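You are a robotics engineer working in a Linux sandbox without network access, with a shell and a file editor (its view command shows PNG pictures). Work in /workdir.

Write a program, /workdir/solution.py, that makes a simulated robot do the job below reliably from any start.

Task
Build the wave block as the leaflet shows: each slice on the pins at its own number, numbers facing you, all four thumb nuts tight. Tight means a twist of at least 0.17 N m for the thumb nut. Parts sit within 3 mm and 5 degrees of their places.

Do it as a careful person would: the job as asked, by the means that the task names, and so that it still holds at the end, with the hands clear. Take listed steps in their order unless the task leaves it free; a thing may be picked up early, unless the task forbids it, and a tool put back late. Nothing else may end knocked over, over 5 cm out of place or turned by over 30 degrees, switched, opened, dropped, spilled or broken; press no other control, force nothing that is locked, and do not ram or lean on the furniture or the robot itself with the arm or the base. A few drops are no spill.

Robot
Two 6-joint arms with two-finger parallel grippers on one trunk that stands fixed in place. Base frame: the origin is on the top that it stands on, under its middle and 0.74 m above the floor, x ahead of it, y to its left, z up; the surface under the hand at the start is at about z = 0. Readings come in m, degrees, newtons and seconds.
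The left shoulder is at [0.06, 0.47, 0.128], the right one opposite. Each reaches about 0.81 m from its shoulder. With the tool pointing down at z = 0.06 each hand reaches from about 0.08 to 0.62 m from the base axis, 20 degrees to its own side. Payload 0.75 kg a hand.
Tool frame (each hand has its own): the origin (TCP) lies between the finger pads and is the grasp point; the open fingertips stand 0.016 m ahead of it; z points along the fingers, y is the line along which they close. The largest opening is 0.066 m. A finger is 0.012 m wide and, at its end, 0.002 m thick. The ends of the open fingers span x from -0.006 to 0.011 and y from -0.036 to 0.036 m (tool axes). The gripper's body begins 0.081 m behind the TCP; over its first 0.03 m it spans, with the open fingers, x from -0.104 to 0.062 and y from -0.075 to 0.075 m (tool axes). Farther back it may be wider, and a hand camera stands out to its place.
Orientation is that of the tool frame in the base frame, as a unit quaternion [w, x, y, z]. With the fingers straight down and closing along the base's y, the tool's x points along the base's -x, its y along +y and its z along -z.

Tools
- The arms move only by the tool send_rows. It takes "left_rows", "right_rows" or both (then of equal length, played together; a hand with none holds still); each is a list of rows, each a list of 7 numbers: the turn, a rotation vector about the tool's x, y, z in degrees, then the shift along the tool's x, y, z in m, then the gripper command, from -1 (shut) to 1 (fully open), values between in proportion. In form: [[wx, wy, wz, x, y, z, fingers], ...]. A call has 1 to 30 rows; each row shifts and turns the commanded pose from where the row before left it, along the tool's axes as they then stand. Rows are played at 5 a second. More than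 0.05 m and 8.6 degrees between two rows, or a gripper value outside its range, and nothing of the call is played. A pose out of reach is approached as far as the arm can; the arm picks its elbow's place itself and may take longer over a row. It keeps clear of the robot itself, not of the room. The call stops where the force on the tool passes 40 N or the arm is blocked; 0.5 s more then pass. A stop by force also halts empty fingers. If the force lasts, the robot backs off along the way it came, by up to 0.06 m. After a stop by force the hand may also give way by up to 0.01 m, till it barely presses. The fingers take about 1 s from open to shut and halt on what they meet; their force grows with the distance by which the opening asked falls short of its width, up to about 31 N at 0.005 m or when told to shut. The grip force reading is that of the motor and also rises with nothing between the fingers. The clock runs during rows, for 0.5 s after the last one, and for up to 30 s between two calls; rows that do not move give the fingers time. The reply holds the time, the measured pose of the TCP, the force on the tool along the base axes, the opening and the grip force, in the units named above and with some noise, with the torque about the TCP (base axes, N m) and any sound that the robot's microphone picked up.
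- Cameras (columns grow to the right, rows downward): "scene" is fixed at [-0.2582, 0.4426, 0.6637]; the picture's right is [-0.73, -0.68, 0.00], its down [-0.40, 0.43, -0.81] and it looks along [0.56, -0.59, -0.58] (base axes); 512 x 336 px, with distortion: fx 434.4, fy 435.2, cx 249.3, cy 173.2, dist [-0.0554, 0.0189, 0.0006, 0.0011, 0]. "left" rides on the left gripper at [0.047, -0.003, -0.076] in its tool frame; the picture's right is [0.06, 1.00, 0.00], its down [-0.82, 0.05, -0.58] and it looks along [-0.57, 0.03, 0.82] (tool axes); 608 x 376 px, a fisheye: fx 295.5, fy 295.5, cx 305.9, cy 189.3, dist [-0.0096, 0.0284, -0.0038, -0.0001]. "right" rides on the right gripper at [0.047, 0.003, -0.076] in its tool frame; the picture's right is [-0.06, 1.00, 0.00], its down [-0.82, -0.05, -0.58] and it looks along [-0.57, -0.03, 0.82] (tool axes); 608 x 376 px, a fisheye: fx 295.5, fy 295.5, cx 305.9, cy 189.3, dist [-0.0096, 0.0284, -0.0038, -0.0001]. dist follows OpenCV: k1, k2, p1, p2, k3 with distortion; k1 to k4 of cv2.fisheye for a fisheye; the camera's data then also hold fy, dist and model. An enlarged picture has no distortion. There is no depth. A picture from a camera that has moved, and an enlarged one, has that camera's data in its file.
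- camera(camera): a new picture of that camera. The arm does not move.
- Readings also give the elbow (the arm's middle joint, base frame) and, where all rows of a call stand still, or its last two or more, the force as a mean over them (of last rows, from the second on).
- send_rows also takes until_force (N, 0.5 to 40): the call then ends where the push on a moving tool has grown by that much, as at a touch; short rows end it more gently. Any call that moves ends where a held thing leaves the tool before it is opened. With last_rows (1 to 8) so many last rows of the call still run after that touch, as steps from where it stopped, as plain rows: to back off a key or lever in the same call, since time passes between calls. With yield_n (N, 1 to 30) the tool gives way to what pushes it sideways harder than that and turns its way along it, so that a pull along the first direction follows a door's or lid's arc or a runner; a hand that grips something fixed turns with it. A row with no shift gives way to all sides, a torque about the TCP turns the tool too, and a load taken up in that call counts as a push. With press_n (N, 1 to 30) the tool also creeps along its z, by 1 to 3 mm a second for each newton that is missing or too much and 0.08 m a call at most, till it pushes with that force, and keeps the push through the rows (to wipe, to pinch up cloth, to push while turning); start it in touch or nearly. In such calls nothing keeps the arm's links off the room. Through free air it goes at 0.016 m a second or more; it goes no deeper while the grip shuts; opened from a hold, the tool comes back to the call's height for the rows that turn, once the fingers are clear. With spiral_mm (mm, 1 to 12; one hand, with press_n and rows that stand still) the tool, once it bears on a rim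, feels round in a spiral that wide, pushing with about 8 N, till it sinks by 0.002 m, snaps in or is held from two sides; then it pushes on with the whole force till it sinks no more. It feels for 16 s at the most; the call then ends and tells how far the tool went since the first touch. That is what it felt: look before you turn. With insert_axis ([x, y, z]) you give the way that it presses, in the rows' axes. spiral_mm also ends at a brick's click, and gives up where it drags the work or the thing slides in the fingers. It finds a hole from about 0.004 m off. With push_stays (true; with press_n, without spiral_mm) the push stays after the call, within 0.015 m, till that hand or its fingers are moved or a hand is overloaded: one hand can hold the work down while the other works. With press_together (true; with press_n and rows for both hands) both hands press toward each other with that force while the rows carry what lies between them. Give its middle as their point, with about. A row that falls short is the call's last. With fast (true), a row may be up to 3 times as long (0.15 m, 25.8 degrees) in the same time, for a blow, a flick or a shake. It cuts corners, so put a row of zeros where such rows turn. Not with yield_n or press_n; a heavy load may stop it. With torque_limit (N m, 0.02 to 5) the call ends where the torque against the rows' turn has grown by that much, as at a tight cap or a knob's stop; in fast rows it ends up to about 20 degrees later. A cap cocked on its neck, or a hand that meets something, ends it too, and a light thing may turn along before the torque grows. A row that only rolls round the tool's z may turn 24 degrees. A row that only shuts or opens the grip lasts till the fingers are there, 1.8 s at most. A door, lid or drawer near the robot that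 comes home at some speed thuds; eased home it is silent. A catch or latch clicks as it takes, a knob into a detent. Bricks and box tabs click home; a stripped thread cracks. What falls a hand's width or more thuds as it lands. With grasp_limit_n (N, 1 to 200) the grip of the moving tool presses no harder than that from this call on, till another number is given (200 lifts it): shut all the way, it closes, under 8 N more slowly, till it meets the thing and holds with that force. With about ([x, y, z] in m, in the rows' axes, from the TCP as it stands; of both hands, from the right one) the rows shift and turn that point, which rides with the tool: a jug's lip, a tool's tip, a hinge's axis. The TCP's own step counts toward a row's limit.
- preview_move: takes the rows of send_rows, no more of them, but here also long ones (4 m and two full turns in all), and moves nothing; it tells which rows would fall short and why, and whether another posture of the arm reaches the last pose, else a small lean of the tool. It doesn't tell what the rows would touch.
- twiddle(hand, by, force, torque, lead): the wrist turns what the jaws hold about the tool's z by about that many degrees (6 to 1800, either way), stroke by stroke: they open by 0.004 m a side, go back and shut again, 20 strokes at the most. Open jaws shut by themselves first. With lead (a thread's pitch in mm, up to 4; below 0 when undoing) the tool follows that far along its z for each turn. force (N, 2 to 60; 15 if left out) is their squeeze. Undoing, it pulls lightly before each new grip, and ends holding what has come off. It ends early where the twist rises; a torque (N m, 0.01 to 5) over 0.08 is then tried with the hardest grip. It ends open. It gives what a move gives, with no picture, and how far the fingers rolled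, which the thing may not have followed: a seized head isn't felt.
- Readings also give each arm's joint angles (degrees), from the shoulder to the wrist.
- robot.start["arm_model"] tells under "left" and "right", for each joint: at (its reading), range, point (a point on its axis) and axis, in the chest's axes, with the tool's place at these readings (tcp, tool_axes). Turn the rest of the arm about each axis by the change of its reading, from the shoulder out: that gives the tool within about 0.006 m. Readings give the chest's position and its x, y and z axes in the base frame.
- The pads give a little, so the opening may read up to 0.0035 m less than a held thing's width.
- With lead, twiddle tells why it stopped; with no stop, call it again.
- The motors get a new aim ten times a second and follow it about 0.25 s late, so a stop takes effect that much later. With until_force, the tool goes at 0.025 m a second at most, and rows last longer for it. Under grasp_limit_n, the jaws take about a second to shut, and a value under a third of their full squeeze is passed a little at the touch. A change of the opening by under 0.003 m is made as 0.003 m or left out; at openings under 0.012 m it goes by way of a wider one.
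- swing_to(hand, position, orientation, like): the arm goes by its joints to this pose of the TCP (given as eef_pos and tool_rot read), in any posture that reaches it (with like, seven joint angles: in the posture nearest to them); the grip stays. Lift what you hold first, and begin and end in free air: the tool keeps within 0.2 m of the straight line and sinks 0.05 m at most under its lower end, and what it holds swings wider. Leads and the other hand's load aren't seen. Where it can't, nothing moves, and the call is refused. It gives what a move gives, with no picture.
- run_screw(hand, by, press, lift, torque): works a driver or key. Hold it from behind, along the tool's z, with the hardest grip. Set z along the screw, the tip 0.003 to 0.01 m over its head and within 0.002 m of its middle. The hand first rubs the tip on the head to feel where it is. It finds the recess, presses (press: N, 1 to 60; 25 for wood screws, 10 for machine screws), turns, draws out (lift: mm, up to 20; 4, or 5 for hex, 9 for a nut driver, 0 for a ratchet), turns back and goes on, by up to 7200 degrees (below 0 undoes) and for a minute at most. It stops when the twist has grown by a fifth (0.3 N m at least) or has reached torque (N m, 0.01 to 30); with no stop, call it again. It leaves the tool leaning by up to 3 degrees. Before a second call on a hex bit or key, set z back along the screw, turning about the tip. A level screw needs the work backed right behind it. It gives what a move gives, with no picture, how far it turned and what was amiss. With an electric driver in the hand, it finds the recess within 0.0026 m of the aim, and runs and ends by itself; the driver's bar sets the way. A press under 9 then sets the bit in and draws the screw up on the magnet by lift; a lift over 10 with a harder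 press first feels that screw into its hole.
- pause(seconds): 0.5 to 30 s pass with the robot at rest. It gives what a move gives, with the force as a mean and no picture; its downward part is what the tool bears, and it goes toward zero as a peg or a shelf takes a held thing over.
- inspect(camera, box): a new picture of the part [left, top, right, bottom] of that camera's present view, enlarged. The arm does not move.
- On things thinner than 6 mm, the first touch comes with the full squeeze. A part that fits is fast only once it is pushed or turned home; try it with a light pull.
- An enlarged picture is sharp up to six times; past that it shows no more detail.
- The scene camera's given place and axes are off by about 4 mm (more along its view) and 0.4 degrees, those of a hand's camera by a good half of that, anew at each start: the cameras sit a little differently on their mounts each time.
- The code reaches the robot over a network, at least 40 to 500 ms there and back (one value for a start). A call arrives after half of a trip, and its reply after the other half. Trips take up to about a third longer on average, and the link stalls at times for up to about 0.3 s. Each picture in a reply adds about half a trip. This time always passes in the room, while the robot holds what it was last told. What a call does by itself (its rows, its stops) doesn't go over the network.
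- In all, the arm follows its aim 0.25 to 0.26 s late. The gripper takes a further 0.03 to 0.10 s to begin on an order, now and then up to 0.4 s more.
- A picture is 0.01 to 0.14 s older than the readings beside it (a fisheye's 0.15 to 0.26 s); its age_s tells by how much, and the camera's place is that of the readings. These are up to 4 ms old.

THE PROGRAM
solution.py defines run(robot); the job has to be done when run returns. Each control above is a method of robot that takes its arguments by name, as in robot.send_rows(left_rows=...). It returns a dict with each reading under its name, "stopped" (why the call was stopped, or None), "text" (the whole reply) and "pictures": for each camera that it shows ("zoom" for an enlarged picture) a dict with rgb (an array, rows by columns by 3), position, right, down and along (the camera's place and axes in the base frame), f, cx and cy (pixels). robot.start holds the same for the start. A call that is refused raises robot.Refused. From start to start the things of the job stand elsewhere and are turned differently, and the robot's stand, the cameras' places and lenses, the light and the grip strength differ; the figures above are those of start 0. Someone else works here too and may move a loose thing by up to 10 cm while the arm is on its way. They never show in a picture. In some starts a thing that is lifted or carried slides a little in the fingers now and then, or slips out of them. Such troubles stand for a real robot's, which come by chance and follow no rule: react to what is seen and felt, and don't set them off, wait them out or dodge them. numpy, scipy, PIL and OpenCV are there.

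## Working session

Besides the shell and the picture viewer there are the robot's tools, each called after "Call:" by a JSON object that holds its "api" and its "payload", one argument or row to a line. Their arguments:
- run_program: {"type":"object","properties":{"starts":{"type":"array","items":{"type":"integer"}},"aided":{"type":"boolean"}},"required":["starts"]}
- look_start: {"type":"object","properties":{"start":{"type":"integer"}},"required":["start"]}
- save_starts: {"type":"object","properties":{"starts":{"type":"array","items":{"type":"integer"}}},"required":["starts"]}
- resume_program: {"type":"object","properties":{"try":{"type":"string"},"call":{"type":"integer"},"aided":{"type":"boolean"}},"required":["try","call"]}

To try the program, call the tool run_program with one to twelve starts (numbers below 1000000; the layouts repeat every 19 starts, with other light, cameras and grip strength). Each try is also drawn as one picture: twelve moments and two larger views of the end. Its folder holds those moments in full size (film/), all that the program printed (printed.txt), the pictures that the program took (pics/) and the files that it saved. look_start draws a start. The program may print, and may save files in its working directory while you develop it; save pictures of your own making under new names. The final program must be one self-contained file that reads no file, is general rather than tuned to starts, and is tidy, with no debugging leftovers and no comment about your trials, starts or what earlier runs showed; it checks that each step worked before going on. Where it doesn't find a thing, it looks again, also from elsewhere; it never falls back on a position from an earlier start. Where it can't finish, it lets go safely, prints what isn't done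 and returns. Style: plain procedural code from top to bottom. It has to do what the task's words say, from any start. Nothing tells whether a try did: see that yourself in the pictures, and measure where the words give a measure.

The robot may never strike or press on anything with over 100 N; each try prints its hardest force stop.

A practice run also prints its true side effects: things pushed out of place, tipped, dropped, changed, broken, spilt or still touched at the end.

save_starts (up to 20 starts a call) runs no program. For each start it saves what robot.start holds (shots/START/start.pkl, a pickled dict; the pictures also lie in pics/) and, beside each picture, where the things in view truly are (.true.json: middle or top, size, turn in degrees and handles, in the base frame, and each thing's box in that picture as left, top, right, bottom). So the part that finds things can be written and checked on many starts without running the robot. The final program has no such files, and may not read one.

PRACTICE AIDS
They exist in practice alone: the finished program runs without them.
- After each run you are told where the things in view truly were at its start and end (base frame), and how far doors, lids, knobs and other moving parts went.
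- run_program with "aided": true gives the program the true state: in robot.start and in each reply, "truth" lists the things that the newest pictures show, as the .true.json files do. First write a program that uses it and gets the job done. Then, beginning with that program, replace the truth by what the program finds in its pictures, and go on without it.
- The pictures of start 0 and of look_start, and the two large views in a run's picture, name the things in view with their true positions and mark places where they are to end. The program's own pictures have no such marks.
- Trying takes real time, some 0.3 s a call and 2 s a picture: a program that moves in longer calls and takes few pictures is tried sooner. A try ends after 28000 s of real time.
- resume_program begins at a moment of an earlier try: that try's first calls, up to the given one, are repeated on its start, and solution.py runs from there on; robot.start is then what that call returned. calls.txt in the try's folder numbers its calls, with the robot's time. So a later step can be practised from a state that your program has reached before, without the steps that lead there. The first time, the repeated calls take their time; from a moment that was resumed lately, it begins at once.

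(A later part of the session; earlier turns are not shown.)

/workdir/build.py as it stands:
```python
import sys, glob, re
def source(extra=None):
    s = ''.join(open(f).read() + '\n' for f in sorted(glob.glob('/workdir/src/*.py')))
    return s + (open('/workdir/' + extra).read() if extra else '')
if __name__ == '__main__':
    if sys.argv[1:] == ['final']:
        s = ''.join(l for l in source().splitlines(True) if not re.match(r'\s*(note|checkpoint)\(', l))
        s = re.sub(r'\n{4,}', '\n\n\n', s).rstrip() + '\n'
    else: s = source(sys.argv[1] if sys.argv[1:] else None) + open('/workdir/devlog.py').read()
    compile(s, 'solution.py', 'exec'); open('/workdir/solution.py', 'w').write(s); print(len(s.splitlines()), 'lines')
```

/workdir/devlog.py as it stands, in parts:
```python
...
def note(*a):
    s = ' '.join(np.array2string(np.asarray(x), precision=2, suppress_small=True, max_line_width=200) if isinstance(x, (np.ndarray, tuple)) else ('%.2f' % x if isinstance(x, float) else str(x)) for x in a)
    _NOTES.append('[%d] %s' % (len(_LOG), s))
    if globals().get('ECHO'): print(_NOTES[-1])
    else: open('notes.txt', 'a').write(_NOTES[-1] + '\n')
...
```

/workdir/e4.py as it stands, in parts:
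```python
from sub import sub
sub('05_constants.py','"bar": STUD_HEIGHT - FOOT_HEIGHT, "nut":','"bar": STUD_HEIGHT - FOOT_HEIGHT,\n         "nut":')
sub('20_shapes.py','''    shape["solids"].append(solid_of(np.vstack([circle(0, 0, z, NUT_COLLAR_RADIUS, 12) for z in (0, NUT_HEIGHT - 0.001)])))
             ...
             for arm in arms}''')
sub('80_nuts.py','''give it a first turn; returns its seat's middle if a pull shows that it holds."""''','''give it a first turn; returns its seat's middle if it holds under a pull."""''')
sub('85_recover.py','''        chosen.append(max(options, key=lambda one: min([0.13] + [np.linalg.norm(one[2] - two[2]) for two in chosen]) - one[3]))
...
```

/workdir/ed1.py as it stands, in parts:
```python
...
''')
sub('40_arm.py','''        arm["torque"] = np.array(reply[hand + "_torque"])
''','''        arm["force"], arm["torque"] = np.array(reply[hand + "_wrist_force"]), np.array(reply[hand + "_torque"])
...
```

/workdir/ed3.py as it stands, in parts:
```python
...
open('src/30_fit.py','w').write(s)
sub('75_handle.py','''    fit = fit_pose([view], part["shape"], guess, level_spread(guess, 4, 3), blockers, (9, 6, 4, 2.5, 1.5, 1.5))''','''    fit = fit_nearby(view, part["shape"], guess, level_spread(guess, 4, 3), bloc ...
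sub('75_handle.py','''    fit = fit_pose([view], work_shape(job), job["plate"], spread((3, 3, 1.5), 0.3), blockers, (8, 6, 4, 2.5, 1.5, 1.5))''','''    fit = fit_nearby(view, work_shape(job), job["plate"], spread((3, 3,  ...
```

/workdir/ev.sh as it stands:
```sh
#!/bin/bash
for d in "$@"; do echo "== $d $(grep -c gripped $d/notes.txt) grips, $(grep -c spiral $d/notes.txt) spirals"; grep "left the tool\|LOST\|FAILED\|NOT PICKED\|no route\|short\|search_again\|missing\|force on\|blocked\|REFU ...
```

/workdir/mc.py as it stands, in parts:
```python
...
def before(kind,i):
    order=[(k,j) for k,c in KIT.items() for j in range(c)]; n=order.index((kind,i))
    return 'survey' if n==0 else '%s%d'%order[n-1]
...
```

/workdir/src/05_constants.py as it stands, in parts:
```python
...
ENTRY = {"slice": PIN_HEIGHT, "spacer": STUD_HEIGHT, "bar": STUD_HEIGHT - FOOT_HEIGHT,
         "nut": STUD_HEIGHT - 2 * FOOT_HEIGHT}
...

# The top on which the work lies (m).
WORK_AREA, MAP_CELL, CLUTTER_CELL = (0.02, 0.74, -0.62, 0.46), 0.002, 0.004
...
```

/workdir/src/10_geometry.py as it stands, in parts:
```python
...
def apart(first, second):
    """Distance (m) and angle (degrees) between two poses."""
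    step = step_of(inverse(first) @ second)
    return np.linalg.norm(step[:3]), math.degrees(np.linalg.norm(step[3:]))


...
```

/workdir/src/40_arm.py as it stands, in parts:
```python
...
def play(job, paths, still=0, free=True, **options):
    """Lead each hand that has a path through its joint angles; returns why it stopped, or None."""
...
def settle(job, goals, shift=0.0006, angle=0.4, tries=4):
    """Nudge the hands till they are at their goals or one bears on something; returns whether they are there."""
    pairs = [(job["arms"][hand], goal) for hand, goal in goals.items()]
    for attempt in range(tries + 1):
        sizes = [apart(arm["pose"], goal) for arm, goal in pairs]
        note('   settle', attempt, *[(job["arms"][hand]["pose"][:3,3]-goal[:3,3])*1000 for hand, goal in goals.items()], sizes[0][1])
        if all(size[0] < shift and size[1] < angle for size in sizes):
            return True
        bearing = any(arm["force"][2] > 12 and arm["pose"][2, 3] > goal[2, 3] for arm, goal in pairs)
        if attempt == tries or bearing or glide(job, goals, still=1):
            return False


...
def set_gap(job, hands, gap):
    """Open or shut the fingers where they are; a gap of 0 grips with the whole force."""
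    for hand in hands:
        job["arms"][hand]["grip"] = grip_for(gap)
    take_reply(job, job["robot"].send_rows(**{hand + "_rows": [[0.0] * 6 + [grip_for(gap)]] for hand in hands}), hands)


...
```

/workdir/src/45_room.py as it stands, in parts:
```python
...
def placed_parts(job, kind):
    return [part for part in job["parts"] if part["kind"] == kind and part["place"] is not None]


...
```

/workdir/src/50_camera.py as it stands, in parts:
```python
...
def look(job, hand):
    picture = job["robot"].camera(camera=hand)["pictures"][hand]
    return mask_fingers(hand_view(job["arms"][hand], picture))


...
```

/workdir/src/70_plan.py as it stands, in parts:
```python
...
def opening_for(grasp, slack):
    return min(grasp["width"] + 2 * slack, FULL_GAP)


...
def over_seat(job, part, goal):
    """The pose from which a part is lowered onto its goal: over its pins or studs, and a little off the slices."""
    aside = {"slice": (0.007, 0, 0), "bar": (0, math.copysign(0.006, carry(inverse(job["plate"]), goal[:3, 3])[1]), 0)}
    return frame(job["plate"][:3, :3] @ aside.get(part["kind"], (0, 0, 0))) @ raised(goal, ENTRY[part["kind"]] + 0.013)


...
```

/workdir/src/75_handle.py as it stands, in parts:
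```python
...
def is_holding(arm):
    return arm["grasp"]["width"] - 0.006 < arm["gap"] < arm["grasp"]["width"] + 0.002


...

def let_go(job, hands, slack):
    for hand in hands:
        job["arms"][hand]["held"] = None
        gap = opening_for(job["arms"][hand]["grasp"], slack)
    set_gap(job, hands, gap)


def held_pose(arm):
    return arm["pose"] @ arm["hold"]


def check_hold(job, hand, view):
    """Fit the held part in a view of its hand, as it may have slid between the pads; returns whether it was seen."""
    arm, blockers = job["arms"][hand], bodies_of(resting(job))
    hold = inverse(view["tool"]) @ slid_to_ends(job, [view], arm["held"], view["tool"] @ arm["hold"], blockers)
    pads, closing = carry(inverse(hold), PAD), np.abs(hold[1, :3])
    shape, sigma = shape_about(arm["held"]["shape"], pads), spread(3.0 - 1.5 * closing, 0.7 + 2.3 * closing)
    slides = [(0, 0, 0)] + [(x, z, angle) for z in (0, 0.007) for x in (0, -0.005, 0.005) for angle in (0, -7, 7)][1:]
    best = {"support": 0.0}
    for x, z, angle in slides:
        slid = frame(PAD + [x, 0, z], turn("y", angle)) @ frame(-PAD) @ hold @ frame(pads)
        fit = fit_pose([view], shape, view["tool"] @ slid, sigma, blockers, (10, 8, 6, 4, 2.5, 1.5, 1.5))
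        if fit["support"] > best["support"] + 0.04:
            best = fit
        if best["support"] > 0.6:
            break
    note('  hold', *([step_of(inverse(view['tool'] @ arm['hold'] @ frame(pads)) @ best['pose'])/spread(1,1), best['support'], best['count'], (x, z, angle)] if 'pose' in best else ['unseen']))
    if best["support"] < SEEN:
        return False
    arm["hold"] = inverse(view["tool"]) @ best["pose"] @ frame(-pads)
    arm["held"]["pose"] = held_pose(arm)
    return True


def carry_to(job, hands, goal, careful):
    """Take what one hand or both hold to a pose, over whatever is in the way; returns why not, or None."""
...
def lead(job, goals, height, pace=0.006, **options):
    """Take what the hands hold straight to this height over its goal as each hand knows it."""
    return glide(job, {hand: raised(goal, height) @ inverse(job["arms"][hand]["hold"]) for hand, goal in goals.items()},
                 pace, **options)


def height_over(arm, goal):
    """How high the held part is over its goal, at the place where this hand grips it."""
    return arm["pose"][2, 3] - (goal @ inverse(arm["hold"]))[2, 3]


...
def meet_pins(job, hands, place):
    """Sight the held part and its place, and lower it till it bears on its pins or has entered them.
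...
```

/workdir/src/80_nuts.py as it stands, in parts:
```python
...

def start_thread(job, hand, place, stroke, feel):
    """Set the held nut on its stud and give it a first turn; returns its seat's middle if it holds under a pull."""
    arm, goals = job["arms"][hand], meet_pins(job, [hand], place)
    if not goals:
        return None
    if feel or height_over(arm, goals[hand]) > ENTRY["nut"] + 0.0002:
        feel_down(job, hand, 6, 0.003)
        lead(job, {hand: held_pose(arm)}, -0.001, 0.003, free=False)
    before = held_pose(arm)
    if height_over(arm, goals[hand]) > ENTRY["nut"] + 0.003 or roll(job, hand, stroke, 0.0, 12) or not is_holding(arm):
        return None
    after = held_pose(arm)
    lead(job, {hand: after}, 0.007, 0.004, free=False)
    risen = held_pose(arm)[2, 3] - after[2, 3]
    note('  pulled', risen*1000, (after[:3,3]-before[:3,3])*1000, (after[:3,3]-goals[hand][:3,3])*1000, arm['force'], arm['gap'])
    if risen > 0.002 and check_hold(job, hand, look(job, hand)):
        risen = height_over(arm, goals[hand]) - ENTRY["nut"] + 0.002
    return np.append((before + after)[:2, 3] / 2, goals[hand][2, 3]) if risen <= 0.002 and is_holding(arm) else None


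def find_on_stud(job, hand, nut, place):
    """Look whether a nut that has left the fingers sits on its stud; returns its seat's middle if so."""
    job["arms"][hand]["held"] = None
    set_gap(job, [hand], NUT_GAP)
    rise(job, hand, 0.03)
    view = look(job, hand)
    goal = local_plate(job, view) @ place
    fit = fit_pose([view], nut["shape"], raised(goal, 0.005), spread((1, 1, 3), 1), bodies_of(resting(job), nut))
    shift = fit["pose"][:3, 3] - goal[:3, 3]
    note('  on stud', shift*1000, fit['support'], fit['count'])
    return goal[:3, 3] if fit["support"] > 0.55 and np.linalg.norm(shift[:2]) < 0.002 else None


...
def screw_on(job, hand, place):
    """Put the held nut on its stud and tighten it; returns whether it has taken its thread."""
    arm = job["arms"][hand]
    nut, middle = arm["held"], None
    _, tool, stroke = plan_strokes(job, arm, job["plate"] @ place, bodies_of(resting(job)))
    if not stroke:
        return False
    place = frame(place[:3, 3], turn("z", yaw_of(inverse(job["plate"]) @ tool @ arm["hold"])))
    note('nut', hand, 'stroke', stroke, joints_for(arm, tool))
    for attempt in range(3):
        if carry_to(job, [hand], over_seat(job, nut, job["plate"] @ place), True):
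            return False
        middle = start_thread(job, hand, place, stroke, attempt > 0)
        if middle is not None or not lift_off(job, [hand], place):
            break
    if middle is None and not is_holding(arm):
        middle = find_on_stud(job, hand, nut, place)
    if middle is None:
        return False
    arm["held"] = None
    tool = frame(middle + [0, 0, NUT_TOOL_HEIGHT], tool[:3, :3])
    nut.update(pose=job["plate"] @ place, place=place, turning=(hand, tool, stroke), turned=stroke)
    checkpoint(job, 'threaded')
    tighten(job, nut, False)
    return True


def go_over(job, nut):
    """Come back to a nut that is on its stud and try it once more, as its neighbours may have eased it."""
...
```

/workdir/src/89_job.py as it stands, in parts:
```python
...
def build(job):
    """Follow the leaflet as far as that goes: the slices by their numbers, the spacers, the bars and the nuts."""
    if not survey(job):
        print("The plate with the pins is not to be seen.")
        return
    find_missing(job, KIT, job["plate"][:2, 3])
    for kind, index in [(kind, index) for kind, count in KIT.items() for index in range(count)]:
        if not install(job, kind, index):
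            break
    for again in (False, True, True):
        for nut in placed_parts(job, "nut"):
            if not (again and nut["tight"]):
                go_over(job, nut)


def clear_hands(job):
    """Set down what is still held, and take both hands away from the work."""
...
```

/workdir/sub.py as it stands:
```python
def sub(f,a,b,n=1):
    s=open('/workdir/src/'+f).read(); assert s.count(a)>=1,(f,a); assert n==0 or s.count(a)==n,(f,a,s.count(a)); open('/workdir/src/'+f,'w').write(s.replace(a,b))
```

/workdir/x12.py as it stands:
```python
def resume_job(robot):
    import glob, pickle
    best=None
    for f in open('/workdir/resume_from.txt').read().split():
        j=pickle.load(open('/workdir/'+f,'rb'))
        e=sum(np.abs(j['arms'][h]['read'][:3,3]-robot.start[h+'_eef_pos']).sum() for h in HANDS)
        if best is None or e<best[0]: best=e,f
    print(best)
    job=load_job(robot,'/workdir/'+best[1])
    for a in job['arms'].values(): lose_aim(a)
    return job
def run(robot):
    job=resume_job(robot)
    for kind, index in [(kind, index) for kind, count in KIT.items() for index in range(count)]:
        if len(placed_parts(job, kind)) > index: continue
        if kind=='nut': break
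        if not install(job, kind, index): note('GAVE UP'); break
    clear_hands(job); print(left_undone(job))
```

View /workdir/v/m.png

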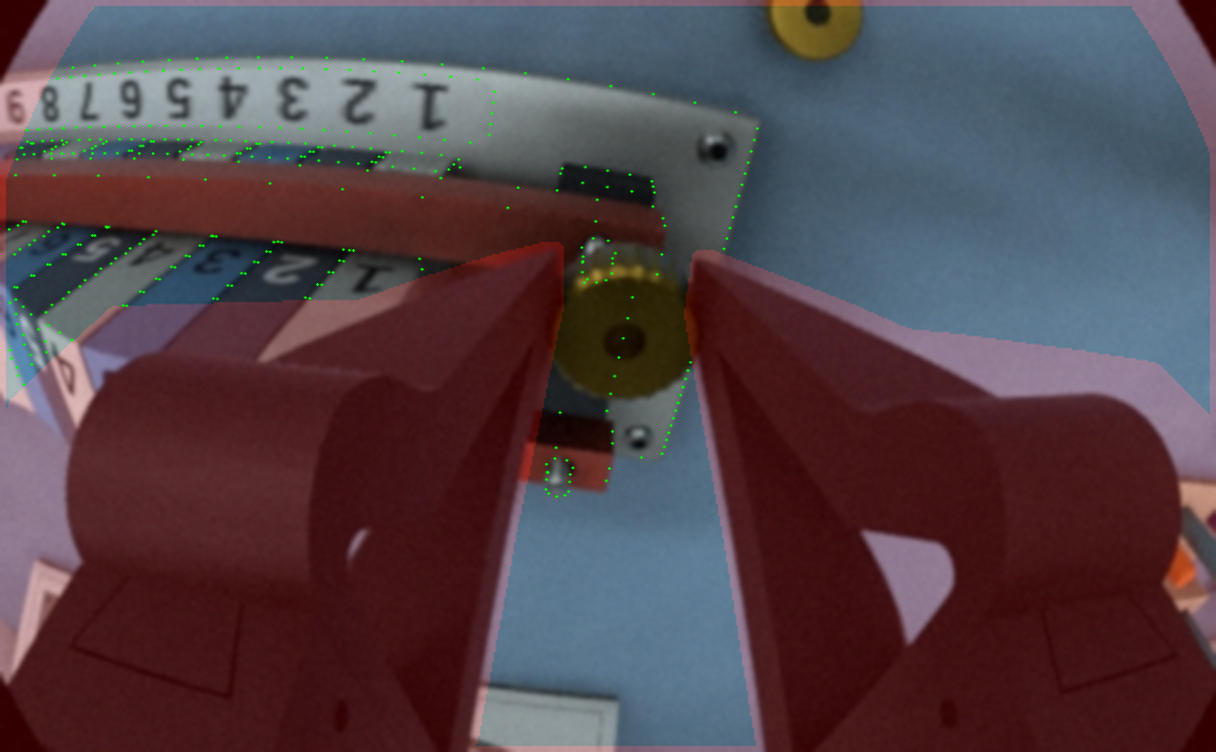

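```bash
cd /workdir; python3 - <<'E'
import glob,re,numpy as np
F=[]
for d in sorted(glob.glob('runs/02[1246]_*')):
    for l in open(d+'/notes.txt'):
        if ']   down' in l:
            for m in re.findall(r'\[([-\d\. e]+)\]',l[l.find('down'):]): F.append(np.array(m.split(),float)[3])
        if 'on stud' in l: print(d,l.strip())
print(len(F),np.percentile(F,[5,50,75,90,95,99,100]))
E
cat > ed4.py <<'E'
from sub import sub
sub('80_nuts.py','''def start_thread(job''','''def is_held_down(arm):
    """Whether the hand is pulling at something that is fast."""
    return is_holding(arm) and arm["force"][2] < -BEYOND_FRICTION


def start_thread(job''')
sub('80_nuts.py','''    lead(job, {hand: after}, 0.007, 0.004, free=False)
    risen = held_pose(arm)[2, 3] - after[2, 3]
    note('  pulled', risen*1000, (after[:3,3]-before[:3,3])*1000, (after[:3,3]-goals[hand][:3,3])*1000, arm['force'], arm['gap'])
    if risen > 0.002 and check_hold(job, hand, look(job, hand)):
        risen = height_over(arm, goals[hand]) - ENTRY["nut"] + 0.002
    return np.append((before + after)[:2, 3] / 2, goals[hand][2, 3]) if risen <= 0.002 and is_holding(arm) else None
''','''    for height in (0.006, 0.011):
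        lead(job, {hand: after}, height, 0.004, free=False)
        note('  pulled', float(held_pose(arm)[2, 3] - after[2, 3])*1000, (after[:3,3]-before[:3,3])*1000, (after[:3,3]-goals[hand][:3,3])*1000, arm['force'], arm['gap'])
        if is_held_down(arm):
            return np.append((before + after)[:2, 3] / 2, goals[hand][2, 3])
    return None
''')
sub('80_nuts.py','''        if carry_to(job, [hand], over_seat(job, nut, job["plate"] @ place), True):
            return False
''','''        if carry_to(job, [hand], over_seat(job, nut, job["plate"] @ place), True):
            break
''')
sub('80_nuts.py','''    if middle is None and not is_holding(arm):
        middle = find_on_stud(job, hand, nut, place)
''','''    near = apart(held_pose(arm), job["plate"] @ place)[0] < 0.06
    if middle is None and near and (is_held_down(arm) or not is_holding(arm)):
        middle = find_on_stud(job, hand, nut, place)
''')
sub('80_nuts.py','''    """Look whether a nut that has left the fingers sits on its stud; returns its seat's middle if so."""''','''    """Open the fingers and look whether the nut has stayed on its stud; returns its seat's middle if so."""''')
sub('40_arm.py','''arm["force"][2] > 12 and''','''arm["force"][2] > BEYOND_FRICTION and''')
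sub('05_constants.py','''# The top on which the work lies (m).''','''# An upward or downward force reading of this size (N) is more than the joints' friction.
BEYOND_FRICTION = 10.5

# The top on which the work lies (m).''')
sub('75_handle.py','''def let_go(job, hands, slack):
    for hand in hands:
        job["arms"][hand]["held"] = None
        gap = opening_for(job["arms"][hand]["grasp"], slack)
    set_gap(job, hands, gap)
''','''def let_go(job, hands, slack):
    """Stop pressing, and open the fingers by slack."""
    arms = [job["arms"][hand] for hand in hands]
    if any(arm["force"][2] > 1.5 * BEYOND_FRICTION for arm in arms):
        play(job, {arm["hand"]: [arm["joints"]] for arm in arms}, free=False)
        note('  eased', *[arm['force'] for arm in arms])
    for arm in arms:
        arm["held"] = None
    set_gap(job, hands, opening_for(arms[0]["grasp"], slack))
''')
E
python3 ed4.py; python3 build.py final; python3 unused.py | head -3;  python3 t33.py runs/026_start171 417 422 left | cut -c1-200; N=14 W=150 ./ev.sh runs/026_start17[1-8] runs/026_start18* | head -90
```

```text
863 [ 5.4  13.2  15.7  18.78 20.8  26.7  29.8 ]
2430 lines
unused fn run
lines 2430 >120: 0 max 120
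once:  hand out of reach; once:  if undone else ; once: _eef_pos; once: _finger_gap; once: _tool_rot; once: _torque; once: _wrist_force; once: a nut not tight; once: a nut perhaps not all the way down; once: along; once: arm_model; once: chest axes; once: chest position; once: down; once: ij; once: point; once: rgb; once: stable; once: table; once: text; 417 697.7 3 cmd [-0.6  0.2 -0.1] [-3.1  2.7  9.7] g-1.00 {} -> [266.3   6.3  61.5] [ 2.  -3.5  2.8] [ 0.15  0.13 -0.07] 20.8 30.4 
418 717.0 3 cmd [0. 0. 0.] [0. 0. 0.] g-1.00 {'press_n': 8, 'spiral_mm': 4.0} -> [265.2   7.8  26.7] [ 4.6  2.  11.6] [ 0.19 -0.08 -0.14] 20.9 31.3 
419 717.9 1 cmd [-1.2  0.7 -0.3] [-5.   2.3 16.4] g-1.00 {} -> [265.2   8.   26.4] [ 8.6 -0.9 28.1] [ 0.36  0.28 -0.36] 20.9 31.3 
420 camera
421 719.2 1 cmd [0. 0. 0.] [0. 0. 0.] g-0.16 {} -> [264.4   7.4  23.8] [ 0.6 -1.9  1.2] [-0.1  -0.05  0.05] 23.8 0.5 stopped in row 1 (left hand): 
422 720.9 5 cmd [ 1.5 -0.6 -0.1] [ 28.2   0.3 -67.3] g-0.16 {} -> [265.8   5.4  81.1] [-0.9  0.8 -4.4] [-0.16 -0.17  0.05] 27.6 0.0 
== runs/026_start171 31 grips, 2 spirals
[56] found {'slice': 12, 'spacer': 2, 'bar': 2, 'nut': 4} [8, 9]
[56] missing {'slice': 0, 'spacer': 0, 'bar': 0, 'nut': 0} [[0.2  0.36]
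[394] NOT PICKED a spacer True
[402] search_again [0.12 0.1 ] False 4 [('a spacer', 0, [0.1, 0.172], 0.89)]
[421] stopped: stopped in row 1 (left hand): the force on the tool passed its limit at 40 N 
== runs/026_start172 29 grips, 3 spirals
[56] found {'slice': 11, 'spacer': 2, 'bar': 2, 'nut': 4} [9, 9]
[56] missing {'slice': 1, 'spacer': 0, 'bar': 0, 'nut': 0} [[ 0.41  0.15]
[64] search_again [0.41 0.15] False 4 [('slice 9', 0, [0.413, 0.151], 0.69)]
[695] NOT PICKED a nut True
[703] search_again [0.18 0.15] False 4 [('a nut', 0, [0.196, 0.22], 0.77)]
== runs/026_start173 30 grips, 2 spirals
[56] found {'slice': 12, 'spacer': 2, 'bar': 2, 'nut': 4} [8, 9]
[56] missing {'slice': 0, 'spacer': 0, 'bar': 0, 'nut': 0} [[ 0.26  0.36]
[262] NOT PICKED slice 9 True
== runs/026_start174 30 grips, 0 spirals
[56] found {'slice': 12, 'spacer': 2, 'bar': 2, 'nut': 4} [9, 9]
[56] missing {'slice': 0, 'spacer': 0, 'bar': 0, 'nut': 0} [[ 0.71  0.05]
[372] NOT PICKED a spacer True
[380] search_again [ 0.46 -0.21] False 4 [('a spacer', 0, [0.477, -0.164], 0.93)]
== runs/026_start175 29 grips, 0 spirals
[56] found {'slice': 12, 'spacer': 2, 'bar': 2, 'nut': 4} [9, 9]
[56] missing {'slice': 0, 'spacer': 0, 'bar': 0, 'nut': 0} [[ 0.25  0.36]
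[394] NOT PICKED a bar True
[403] search_again [ 0.37 -0.17] False 4 [('a bar', 0, [0.395, -0.093], 0.95)]
== runs/026_start176 29 grips, 2 spirals
[56] found {'slice': 12, 'spacer': 2, 'bar': 2, 'nut': 4} [9, 9]
[56] missing {'slice': 0, 'spacer': 0, 'bar': 0, 'nut': 0} [[ 0.26  0.36]
== runs/026_start177 26 grips, 0 spirals
[56] found {'slice': 12, 'spacer': 2, 'bar': 2, 'nut': 4} [9, 9]
[56] missing {'slice': 0, 'spacer': 0, 'bar': 0, 'nut': 0} [[ 0.26  0.36]
[110] NOT PICKED slice 3 True
== runs/026_start178 29 grips, 2 spirals
[56] found {'slice': 12, 'spacer': 2, 'bar': 2, 'nut': 4} [7, 9]
[56] missing {'slice': 0, 'spacer': 0, 'bar': 0, 'nut': 0} [[ 0.25  0.31]
[451] no route right [ 0.3  -0.35  0.11] [ 0.03 -0.15  0.06]
[451] NOT PICKED a nut False
== runs/026_start180 29 grips, 0 spirals
[56] found {'slice': 12, 'spacer': 2, 'bar': 2, 'nut': 4} [8, 9]
[56] missing {'slice': 0, 'spacer': 0, 'bar': 0, 'nut': 0} [[ 0.25  0.37]
[237] NOT PICKED slice 8 True
== runs/026_start181 28 grips, 1 spirals
[56] found {'slice': 12, 'spacer': 2, 'bar': 2, 'nut': 4} [9, 9]
[56] missing {'slice': 0, 'spacer': 0, 'bar': 0, 'nut': 0} [[ 0.71  0.07]
== runs/026_start182 31 grips, 2 spirals
[56] found {'slice': 12, 'spacer': 2, 'bar': 2, 'nut': 4} [8, 9]
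[56] missing {'slice': 0, 'spacer': 0, 'bar': 0, 'nut': 0} [[ 0.26  0.31]
[333] FAILED slice 11 [(0.0429, [0.27, -0.28, 0.073])]
[505] stopped: stopped in row 7 (left hand): the held thing left the tool
[505] FAILED a bar [(0.0, [0.352, -0.037, 0.096]), (0.0136, [0.372, -0.336, 0.094])]
[507] LOST a bar [ 0.36 -0.19  0.07] 0
[517] search_again [ 0.36 -0.19] False 4 [('a bar', 0, [0.366, -0.195], 0.96)]
[517] missing {'bar': 0} [[ 0.26  0.32]
```

```bash
cd /workdir; g(){ grep -B$3 -A$4 "^\[$2\] $5" runs/026_start$1/notes.txt | cut -c1-150; echo; }; g 173 262 5 3 NOT; g 177 110 4 3 NOT; g 180 237 4 3 NOT; g 178 451 3 3 "no route"; g 182 333 16 4 FAILED;  g 182 505 12 3 FAILED
```

```text
[259]   plate [-0.98 -0.14  0.04  0.03  0.33 -0.06] 0.70 496
[259]   seated slice 8 [-0.16  0.02  0.1   0.04 -0.92 -0.11] 0.68 165
[259] checkpoint slice7
[259] plan slice 9 [0.26 0.17] cost 7.30 table [ 0.16 -0.06] [('left', -12, 0, 44)]
[262]   refit slice 9 [ 2.79  0.45 -0.28] 0.48 0.28 167 168
[262] NOT PICKED slice 9 True
[270]   again slice 9 0.75 4 [ 0.85 -3.11  1.74]
[270] checkpoint again
[270] plan slice 9 [0.26 0.16] cost 7.83 table [ 0.16 -0.06] [('left', -12, 0, 44)]

[108] plan slice 3 [ 0.44 -0.5 ] cost 3.32 seat [ 0.28 -0.08] [('right', -12, 0, 44)]
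[110]   refit slice 8 [-1.55  3.4  -0.03] 0.16 0.65 193 194
[110]   refit slice 10 [-1.26  2.88 -0.22] 0.12 0.75 69 198
[110]   refit slice 3 [-1.09  1.07  0.92] 3.71 0.33 178 177
[110] NOT PICKED slice 3 True
[118]   again slice 8 0.58 2 [ 3.3   0.82 -0.99]
[118]   again slice 10 0.72 3 [1.37 0.49 4.47]
[118]   again slice 3 0.77 4 [-0.38  0.96  4.05]

[234]   seated slice 7 [-0.39 -0.11 -0.03 -0.1   0.44 -0.09] 0.80 127
[234] checkpoint slice6
[234] plan slice 8 [ 0.59 -0.42] cost 4.85 seat [ 0.28 -0.17] [('right', 0, 0, 44)]
[237]   refit slice 8 [-1.2  -2.47  0.09] -0.06 0.41 165 165
[237] NOT PICKED slice 8 True
[245]   again slice 8 0.78 4 [ 0.12 -2.06  1.91]
[245] checkpoint again
[245] plan slice 8 [ 0.59 -0.43] cost 7.29 seat [ 0.28 -0.17] [('right', 0, 0, 44)]

[450]   seated a bar [ 0.38  0.57 -1.03  0.28  0.33 -0.26] 0.82 124
[450] checkpoint bar1
[450] plan a nut [ 0.03 -0.15] cost 0.52 seat [ 0.24 -0.05] [('right', 0, 0, 24)]
[451] no route right [ 0.3  -0.35  0.11] [ 0.03 -0.15  0.06]
[451] NOT PICKED a nut False
[451] plan a nut [ 0.03 -0.15] cost 0.82 seat [ 0.24 -0.05] [('right', 0, 0, 24)]
[454]   refit a nut [ 1.96 -1.62  1.28] -0.05 0.63 78 80

[317]    settle 0 [0.84 0.28 1.53] 0.28
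[319]   refit slice 11 [-0.58 -0.02 -1.16] -0.40 0.75 155 159
[319]    settle 0 [1.19 0.4  1.43] 0.32
[320]    settle 1 [-0.02 -0.29  3.2 ] 0.17
[321]    settle 2 [-0.01  0.7   2.7 ] 0.27
[322]    settle 3 [0.78 0.28 0.41] 0.28
[323] gripped slice 11 right 42.90 44.00 [-0.4   0.28 -0.78 -0.    0.06 -0.06]
[324]    settle 0 [ 4.46 -2.62 -0.4 ] 0.36
[325]    settle 1 [ 1.07 -1.83  0.19] 0.06
[326]    settle 2 [-0.13 -0.54 -0.02] 0.16
[328]   hold [ -0.11   0.73 -12.12   0.22  -0.02  -0.26] 0.42 129 [0.01 0.01 7.  ]
[328]   plate [ 0.07 -0.98  0.13 -0.09  0.04 -0.07] 0.61 68
[329]   off [ -5.55   0.77 -17.19  -0.21   0.58  -0.22]
[330]   off [ -5.26   0.39 -14.45   0.19   0.35  -0.3 ]
[331]   enter [ 0.85 -4.8  -7.1  20.8 ]
[332]   spiral 522.40 tool went since the first touch: [-0.0014, 0.0024, -0.0009] chest position:
[333] FAILED slice 11 [(0.0429, [0.27, -0.28, 0.073])]
[333] checkpoint failed
[336]   hold [  2.2    0.47 -12.26   0.84  -0.64   0.35] 0.74 128 [0.01 0.01 0.  ]
[338] put slice 11 [-8.09  6.87 -1.01] [ 6.9  9.6 14.1]
[339] plan slice 11 [0.45 0.03] cost 7.55 table [0.22 0.06] [('left', -12, 0, 44)]

[494]    settle 2 [ 1.06 -0.3  -0.39] 0.09
[496]   refit a bar [ 0.07  0.18 -0.63] -0.00 0.85 126 126
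[497]    settle 0 [-2.42 -2.89 -2.58] 0.53
[498]    settle 1 [-0.71 -2.21 -1.6 ] 0.38
[499]    settle 2 [-1.27 -0.31 -0.78] 0.19
[501]   refit a bar [-0.33 -0.05 -1.43] 0.02 0.86 80 80
[501]    settle 0 [ 0.37  1.13 -0.21] [ 0.1  -0.53  3.17] 0.34
[502]    settle 1 [ 0.99  1.78 -0.64] [-0.22 -0.83 -0.6 ] 0.37
[503]    settle 2 [-0.22  0.74 -0.61] [ 0.08 -0.72 -0.11] 0.26
[504] gripped a bar left 13.90 14.00 [-0.56  0.29 -0.48 -0.06 -0.03 -0.06]
[504] gripped a bar right 13.90 14.00 [-0.47  0.34 -0.01  0.06 -0.13 -0.21]
[505] stopped: stopped in row 7 (left hand): the held thing left the tool; the commanded pose is now the measured one
[505] FAILED a bar [(0.0, [0.352, -0.037, 0.096]), (0.0136, [0.372, -0.336, 0.094])]
[505] checkpoint failed
[507] LOST a bar [ 0.36 -0.19  0.07] 0
[517] search_again [ 0.36 -0.19] False 4 [('a bar', 0, [0.366, -0.195], 0.96)]
```

```bash
cd /workdir; python3 - <<'E'
from sub import sub
sub('75_handle.py','''    slides = [(0, 0, 0)] + [(x, z, angle) for z in (0, 0.007) for x in (0, -0.005, 0.005) for angle in (0, -7, 7)][1:]
''','''    slides = [(x, z, angle) for z in (0, 0.007, 0.013) for x in (0, -0.005, 0.005) for angle in (0, -7, 7)]
''')
s=open('x12.py').read().replace("        if kind=='nut': break\n","").replace("    clear_hands(job)","""    for again in (False, True, True):
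        for nut in placed_parts(job, "nut"):
            if not (again and nut["tight"]):
                go_over(job, nut)
    clear_hands(job)""")
open('x12.py','w').write(s)
E
echo runs/026_start179/job_bar1_516.pkl > resume_from.txt; python3 build.py x12.py
```

```text
2561 lines
```

Call:
{"api": "resume_program", "payload": {
  "try": "026_start179",
  "call": 516
}}

```text
start 179: the program ran to its end; ended at 1627 s after 518 calls; force stops 0; side effects: none; picture: runs/027_start179/film.png
truly, at the start (base frame, m): contour slice middle [0.259, -0.437, 0.036], turned -115.0 degrees; contour slice middle [0.275, 0.193, 0.039], turned -68.0 degrees; contour slice middle [0.539, -0.463, 0.039], turned -116.0 degrees; contour slice middle [0.449, 0.128, 0.038], turned -73.0 degrees; contour slice middle [0.48, -0.392, 0.035], turned -90.0 degrees; contour slice middle [0.311, 0.078, 0.031], turned -73.0 degrees; contour slice middle [0.473, 0.213, 0.028], turned 16.0 degrees; contour slice middle [0.408, -0.434, 0.029], turned -92.0 degrees; contour slice middle [0.256, 0.133, 0.033], turned -90.0 degrees; contour slice middle [0.357, -0.48, 0.038], turned -73.0 degrees; contour slice middle [0.459, 0.017, 0.043], turned -67.0 degrees; contour slice middle [0.277, -0.375, 0.046], turned -89.0 degrees; spacer block middle [0.427, -0.108, 0.008], turned -8.0 degrees; clamp bar middle [0.382, -0.12, 0.008], turned -89.0 degrees; spacer block middle [0.383, -0.338, 0.008], turned 120.0 degrees; clamp bar middle [0.143, -0.153, 0.008], turned -74.0 degrees
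truly, at the end (base frame, m): contour slice middle [0.275, -0.04, 0.05], turned -90.0 degrees; contour slice middle [0.275, -0.059, 0.053], turned -90.0 degrees; contour slice middle [0.275, -0.078, 0.053], turned -90.0 degrees; contour slice middle [0.275, -0.097, 0.052], turned -90.0 degrees; contour slice middle [0.275, -0.116, 0.049], turned -90.0 degrees; contour slice middle [0.275, -0.135, 0.045], turned -90.0 degrees; contour slice middle [0.275, -0.154, 0.042], turned -90.0 degrees; contour slice middle [0.275, -0.173, 0.043], turned -90.0 degrees; contour slice middle [0.275, -0.192, 0.047], turned -90.0 degrees; contour slice middle [0.275, -0.211, 0.052], turned -90.0 degrees; contour slice middle [0.275, -0.23, 0.057], turned -90.0 degrees; contour slice middle [0.275, -0.25, 0.06], turned -90.0 degrees; spacer block middle [0.274, 0.005, 0.021], turned -90.0 degrees; clamp bar middle [0.305, -0.144, 0.036], turned -90.0 degrees; spacer block middle [0.275, -0.294, 0.021], turned 90.0 degrees; clamp bar middle [0.244, -0.145, 0.036], turned -90.0 degrees
(np.float64(0.0013000000000000563), 'runs/026_start179/job_bar1_516.pkl')
[]
calls 518 real 605 cpu 8
```

```bash
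cd /workdir; grep "pulled\|eased\|NOT\|FAIL" runs/027_start179/notes.txt | cut -c1-120; (cat x12.py; cat <<'E'
_start_thread=start_thread; _N=[0]
def start_thread(job, hand, place, stroke, feel):
    _N[0]+=1; arm=job['arms'][hand]
    if _N[0]==1:   # let it go once it bears on the stud
        meet_pins(job,[hand],place); set_gap(job,[hand],0.03); note('INJECT released on stud'); return None
    if _N[0]==2:   # threaded, but reported as loose
        r=_start_thread(job, hand, place, stroke, feel); note('INJECT denied', r is not None); return None
    if _N[0]==3:   # let it go from above the stud
        set_gap(job,[hand],0.03); note('INJECT dropped from above'); return None
    return _start_thread(job, hand, place, stroke, feel)
E
) > x13.py; python3 build.py x13.py
```

```text
[17]   pulled 1.63 [-0.52  0.05 -1.44] [-0.4  -0.53  5.5 ] [ -1.1   3.5 -19.1] 0.02
[96]   pulled 1.99 [-0.2   0.09 -1.04] [-0.49  0.41  5.66] [  2.1   1.1 -20.7] 0.02
[233]   pulled 2.01 [-1.01  0.03 -0.53] [-1.55 -0.8   7.23] [ -0.8   3.1 -19.7] 0.02
[324]   pulled 0.84 [ 0.62  0.68 -0.74] [0.19 1.29 4.65] [  4.2   6.7 -21.3] 0.02
2571 lines
```

Call:
{"api": "resume_program", "payload": {
  "try": "026_start179",
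  "call": 516
}}

```text
start 179: the program ran to its end; ended at 1547 s after 414 calls; force stops 0; side effects: none; picture: runs/028_start179/film.png
truly, at the start (base frame, m): contour slice middle [0.259, -0.437, 0.036], turned -115.0 degrees; contour slice middle [0.275, 0.193, 0.039], turned -68.0 degrees; contour slice middle [0.539, -0.463, 0.039], turned -116.0 degrees; contour slice middle [0.449, 0.128, 0.038], turned -73.0 degrees; contour slice middle [0.48, -0.392, 0.035], turned -90.0 degrees; contour slice middle [0.311, 0.078, 0.031], turned -73.0 degrees; contour slice middle [0.473, 0.213, 0.028], turned 16.0 degrees; contour slice middle [0.408, -0.434, 0.029], turned -92.0 degrees; contour slice middle [0.256, 0.133, 0.033], turned -90.0 degrees; contour slice middle [0.357, -0.48, 0.038], turned -73.0 degrees; contour slice middle [0.459, 0.017, 0.043], turned -67.0 degrees; contour slice middle [0.277, -0.375, 0.046], turned -89.0 degrees; spacer block middle [0.427, -0.108, 0.008], turned -8.0 degrees; clamp bar middle [0.382, -0.12, 0.008], turned -89.0 degrees; spacer block middle [0.383, -0.338, 0.008], turned 120.0 degrees; clamp bar middle [0.143, -0.153, 0.008], turned -74.0 degrees
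truly, at the end (base frame, m): contour slice middle [0.275, -0.04, 0.05], turned -90.0 degrees; contour slice middle [0.275, -0.059, 0.053], turned -90.0 degrees; contour slice middle [0.275, -0.078, 0.053], turned -90.0 degrees; contour slice middle [0.275, -0.097, 0.052], turned -90.0 degrees; contour slice middle [0.275, -0.116, 0.049], turned -90.0 degrees; contour slice middle [0.275, -0.135, 0.045], turned -90.0 degrees; contour slice middle [0.275, -0.154, 0.042], turned -90.0 degrees; contour slice middle [0.275, -0.173, 0.043], turned -90.0 degrees; contour slice middle [0.275, -0.192, 0.047], turned -90.0 degrees; contour slice middle [0.275, -0.211, 0.052], turned -90.0 degrees; contour slice middle [0.275, -0.23, 0.057], turned -90.0 degrees; contour slice middle [0.275, -0.25, 0.06], turned -90.0 degrees; spacer block middle [0.274, 0.005, 0.021], turned -90.0 degrees; clamp bar middle [0.305, -0.144, 0.036], turned -90.0 degrees; spacer block middle [0.275, -0.294, 0.021], turned 90.0 degrees; clamp bar middle [0.244, -0.145, 0.037], turned -90.0 degrees
(np.float64(0.0007999999999999952), 'runs/026_start179/job_bar1_516.pkl')
['1 of the nuts not in place']
calls 414 real 498 cpu 46
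```

```bash
cd /workdir; grep -v "settle\|twist\|stroke \|back " runs/028_start179/notes.txt | cut -c1-220 | head -150; cat runs/028_start179/printed.txt | tail -20; cat x13.py
```

```text
[0] plan a nut [0.18 0.14] cost 0.40 seat [0.24 0.  ] [('left', 0, 0, 24)]
[3]   refit a nut [ 2.3  -5.62  0.22] 0.01 0.69 88 87
[3]   refit a nut [ 1.86 -6.43  0.33] 0.16 0.54 79 79
[6]   refit a nut [ 0.   -0.39  0.71] 0.28 0.67 79 79
[7] gripped a nut left 22.70 24.00 [-0.07  0.24 -0.05 -0.02  0.1  -0.52]
[11]   hold [ 0.08  0.27  0.81  1.4  -0.26 -0.01] 0.78 58 [0 0 0]
[11]   plate [2.89 2.24 1.14 0.33 0.21 0.15] 0.55 346
[12]   off [ -0.1   -0.67 -14.59  -0.26   0.22  -0.03]
[13]   off [ -1.3   -1.75 -13.17   0.09  -0.23  -0.18]
[14]   enter [ 0.93 -0.6   3.7  10.1 ]
[15] INJECT released on stud
[18]   plate [2.92 2.49 1.23 0.23 0.44 0.21] 0.59 463
[18]   on stud [0.2  0.06 6.06] 0.20 79
[27]   again a nut 0.74 3 [0.04 3.81 2.23]
[27] search_again [0.24 0.  ] False 4 []
[27] search_again [0.24 0.  ] True 4 [('a nut', 1, [0.07, 0.0], 0.67)]
[27] checkpoint again
[38]   again a nut 0.69 2 [-1.83  2.2  -2.98]
[38]   again a nut 0.67 4 [-2.2  -1.87 -0.4 ]
[38] search_again [0.07 0.  ] False 4 [('a nut', 1, [0.067, -0.002], 0.67)]
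[38] checkpoint again
[38] missing {'nut': 0} [[ 0.26  0.43]
 [ 0.67  0.43]
 [ 0.67 -0.59]]
[38] plan a nut [ 0.07 -0.  ] cost inf
[38] plan a nut [0.18 0.05] cost 0.50 seat [0.24 0.  ] [('left', 0, 0, 24)]
[41]   refit a nut [ 2.42 -5.16 -0.04] -0.21 0.57 80 79
[45]   refit a nut [-0.29 -0.12  0.12] -0.08 0.69 79 79
[47] gripped a nut left 22.40 24.00 [ 0.44  1.5   1.45  0.07  0.29 -0.68]
[51]   hold [-0.15  0.17  1.7   1.52  0.6  -0.  ] 0.76 59 [0 0 0]
[51]   plate [3.08 2.17 1.07 0.31 0.3  0.17] 0.57 368
[52]   off [ -0.02   0.75 -15.45  -0.32   0.26  -0.02]
[53]   off [ -0.66  -0.09 -12.66   0.03  -0.08  -0.17]
[54]   enter [-0.94 -0.3  -2.8  14.6 ]
[56]   pulled -0.00 [-1.45 -1.07 -0.98] [-0.87 -1.46  6.69] [  1.8  -3.  -16.8] 0.02
[56] INJECT denied True
[60]   plate [2.89 0.19 2.41 0.01 0.24 0.05] 0.59 203
[60]   on stud [ 0.28 -0.4   5.57] 0.68 79
[60] checkpoint threaded
[102] stopped: stopped in row 4 (left hand): the torque grew by the amount asked; the commanded pose is now the measured one
[120]   plate [2.88 1.93 1.91 0.17 0.41 0.24] 0.54 221
[120]   seated a nut [-0.27  0.19  1.23  0.36  0.88  0.02] 0.57 80
[120] checkpoint tightened
[120] checkpoint nut0
[120] plan a nut [ 0.17 -0.47] cost 11.63 table [ 0.36 -0.12] [('right', 40, 0, 24)]
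[123]   refit a nut [ 0.4  -0.71 -0.01] 0.01 0.72 15 80
[123]   refit a nut [-0.   -0.88 -0.31] -0.01 0.68 80 80
[127]   refit a nut [ 0.84  0.7  -0.21] 0.18 0.82 78 79
[130] gripped a nut right 21.30 24.00 [-0.15  0.05  0.09 -0.22  0.1   0.07]
[132]   hold [-0.15 -0.03  0.1  -0.01  1.32 -0.  ] 0.85 53 [0 0 0]
[134] put a nut [ 6.55 -0.53  6.18] [2.  1.3 2.6]
[135] plan a nut [ 0.37 -0.12] cost 1.34 seat [ 0.3 -0.3] [('right', 0, 0, 24)]
[137]   refit a nut [-1.25 -0.43 -0.04] -0.01 0.51 80 80
[141]   refit a nut [-0.44 -0.16  0.15] 0.36 0.66 78 78
[143] gripped a nut right 22.70 24.00 [-0.52 -0.75 -0.87  0.34 -0.17 -0.03]
[148] INJECT dropped from above
[151]   plate [ 0.34 -0.45  0.44  0.05 -0.2  -0.02] 0.59 189
[151]   on stud [-0.27  0.39  6.17] 0.71 79
[151] checkpoint threaded
[252] stopped: stopped in row 5 (right hand): the torque grew by the amount asked; the commanded pose is now the measured one
[260]   plate [ 0.55 -0.71  0.4  -0.04 -0.21  0.07] 0.58 230
[260]   seated a nut [0.24 0.46 0.48 0.34 0.45 0.02] 0.77 80
[260] checkpoint tightened
[260] checkpoint nut1
[260] plan a nut [ 0.07 -0.  ] cost inf
[260] plan a nut [ 0.17 -0.4 ] cost 6.00 table [ 0.14 -0.02] [('right', 25, 0, 24)]
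[262]   refit a nut [ 0.52 -0.47 -0.06] -0.03 0.76 75 74
[266]   refit a nut [-0.15  0.32 -0.09] -0.01 0.84 64 65
[268] gripped a nut right 21.30 24.00 [-0.1   0.12  0.1   0.13 -0.45  0.21]
[270]   hold [ 0.05  0.04  0.05 -0.19 -0.17 -0.  ] 0.83 47 [0 0 0]
[272] put a nut [-0.12 -0.99  1.87] [-1.1 -3.6  1.8]
[273] plan a nut [ 0.07 -0.  ] cost inf
[273] plan a nut [ 0.14 -0.02] cost 0.56 seat [0.3 0. ] [('left', 0, 0, 24)]
[276]   refit a nut [0. 0. 0.] 0.00 0.00 0 0
[276]   refit a nut [ 2.92 -6.33  0.35] -0.23 0.59 79 80
[280]   refit a nut [ 0.2  -0.51  0.18] 0.43 0.67 79 79
[282] gripped a nut left 22.70 24.00 [ 0.21  0.17 -0.8   0.13  0.09 -0.18]
[286]   hold [-0.38  0.41  1.22  0.71  0.51  0.01] 0.80 59 [0 0 0]
[286]   plate [ 2.65  1.99  1.48 -0.07  0.32  0.11] 0.72 133
[287]   off [  1.15  -0.61 -15.31  -0.15   0.3   -0.06]
[288]   off [  0.05  -0.93 -12.54   0.06  -0.07   0.25]
[289]   enter [-1.7  3.8 -3.7 10.4]
[291]   pulled 0.00 [-1.01 -0.73 -1.57] [-1.22 -0.95  5.33] [  2.3  -6.4 -14.4] 0.02
[291] checkpoint threaded
[327] stopped: stopped in row 5 (left hand): the torque grew by the amount asked; the commanded pose is now the measured one
[339]   plate [2.34 2.19 1.92 0.36 0.36 0.16] 0.65 321
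[339]   seated a nut [ 0.27 -0.2  -1.01  0.78 -0.21  0.16] 0.49 80
[339] checkpoint tightened
[339] checkpoint nut2
[339] plan a nut [ 0.07 -0.  ] cost inf
[339] plan a nut [ 0.07 -0.  ] cost inf
[349]   again a nut 0.68 4 [-0.38  0.86  0.02]
[349] search_again [ 0.07 -0.  ] False 4 [('a nut', 1, [0.067, -0.001], 0.67)]
[349] checkpoint again
[349] plan a nut [ 0.07 -0.  ] cost inf
[349] plan a nut [ 0.07 -0.  ] cost inf
[349] GAVE UP
[372]   plate [2.74 3.05 1.86 0.5  0.56 0.07] 0.57 564
[372]   seated a nut [-0.23  0.33  0.19  0.32  0.27  0.19] 0.57 79
[372] checkpoint tightened
[392]   plate [ 0.03 -0.44 -0.15  0.18 -0.25  0.05] 0.60 770
[392]   seated a nut [ 0.38  0.18  0.48 -0.12  0.27  0.22] 0.64 78
[392] checkpoint tightened
[412]   plate [1.96 1.95 1.27 0.35 0.49 0.12] 0.70 330
[412]   seated a nut [-0.28 -0.08 -0.08 -0.04  0.24 -0.03] 0.52 79
[412] checkpoint tightened
(np.float64(0.0007999999999999952), 'runs/026_start179/job_bar1_516.pkl')
['1 of the nuts not in place']
calls 414 real 498 cpu 46
def resume_job(robot):
    import glob, pickle
    best=None
    for f in open('/workdir/resume_from.txt').read().split():
        j=pickle.load(open('/workdir/'+f,'rb'))
        e=sum(np.abs(j['arms'][h]['read'][:3,3]-robot.start[h+'_eef_pos']).sum() for h in HANDS)
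        if best is None or e<best[0]: best=e,f
    print(best)
    job=load_job(robot,'/workdir/'+best[1])
    for a in job['arms'].values(): lose_aim(a)
    return job
def run(robot):
    job=resume_job(robot)
    for kind, index in [(kind, index) for kind, count in KIT.items() for index in range(count)]:
        if len(placed_parts(job, kind)) > index: continue
        if not install(job, kind, index): note('GAVE UP'); break
    for again in (False, True, True):
        for nut in placed_parts(job, "nut"):
            if not (again and nut["tight"]):
                go_over(job, nut)
    clear_hands(job); print(left_undone(job))
_start_thread=start_thread; _N=[0]
def start_thread(job, hand, place, stroke, feel):
    _N[0]+=1; arm=job['arms'][hand]
    if _N[0]==1:   # let it go once it bears on the stud
        meet_pins(job,[hand],place); set_gap(job,[hand],0.03); note('INJECT released on stud'); return None
    if _N[0]==2:   # threaded, but reported as loose
        r=_start_thread(job, hand, place, stroke, feel); note('INJECT denied', r is not None); return None
    if _N[0]==3:   # let it go from above the stud
        set_gap(job,[hand],0.03); note('INJECT dropped from above'); return None
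    return _start_thread(job, hand, place, stroke, feel)
```

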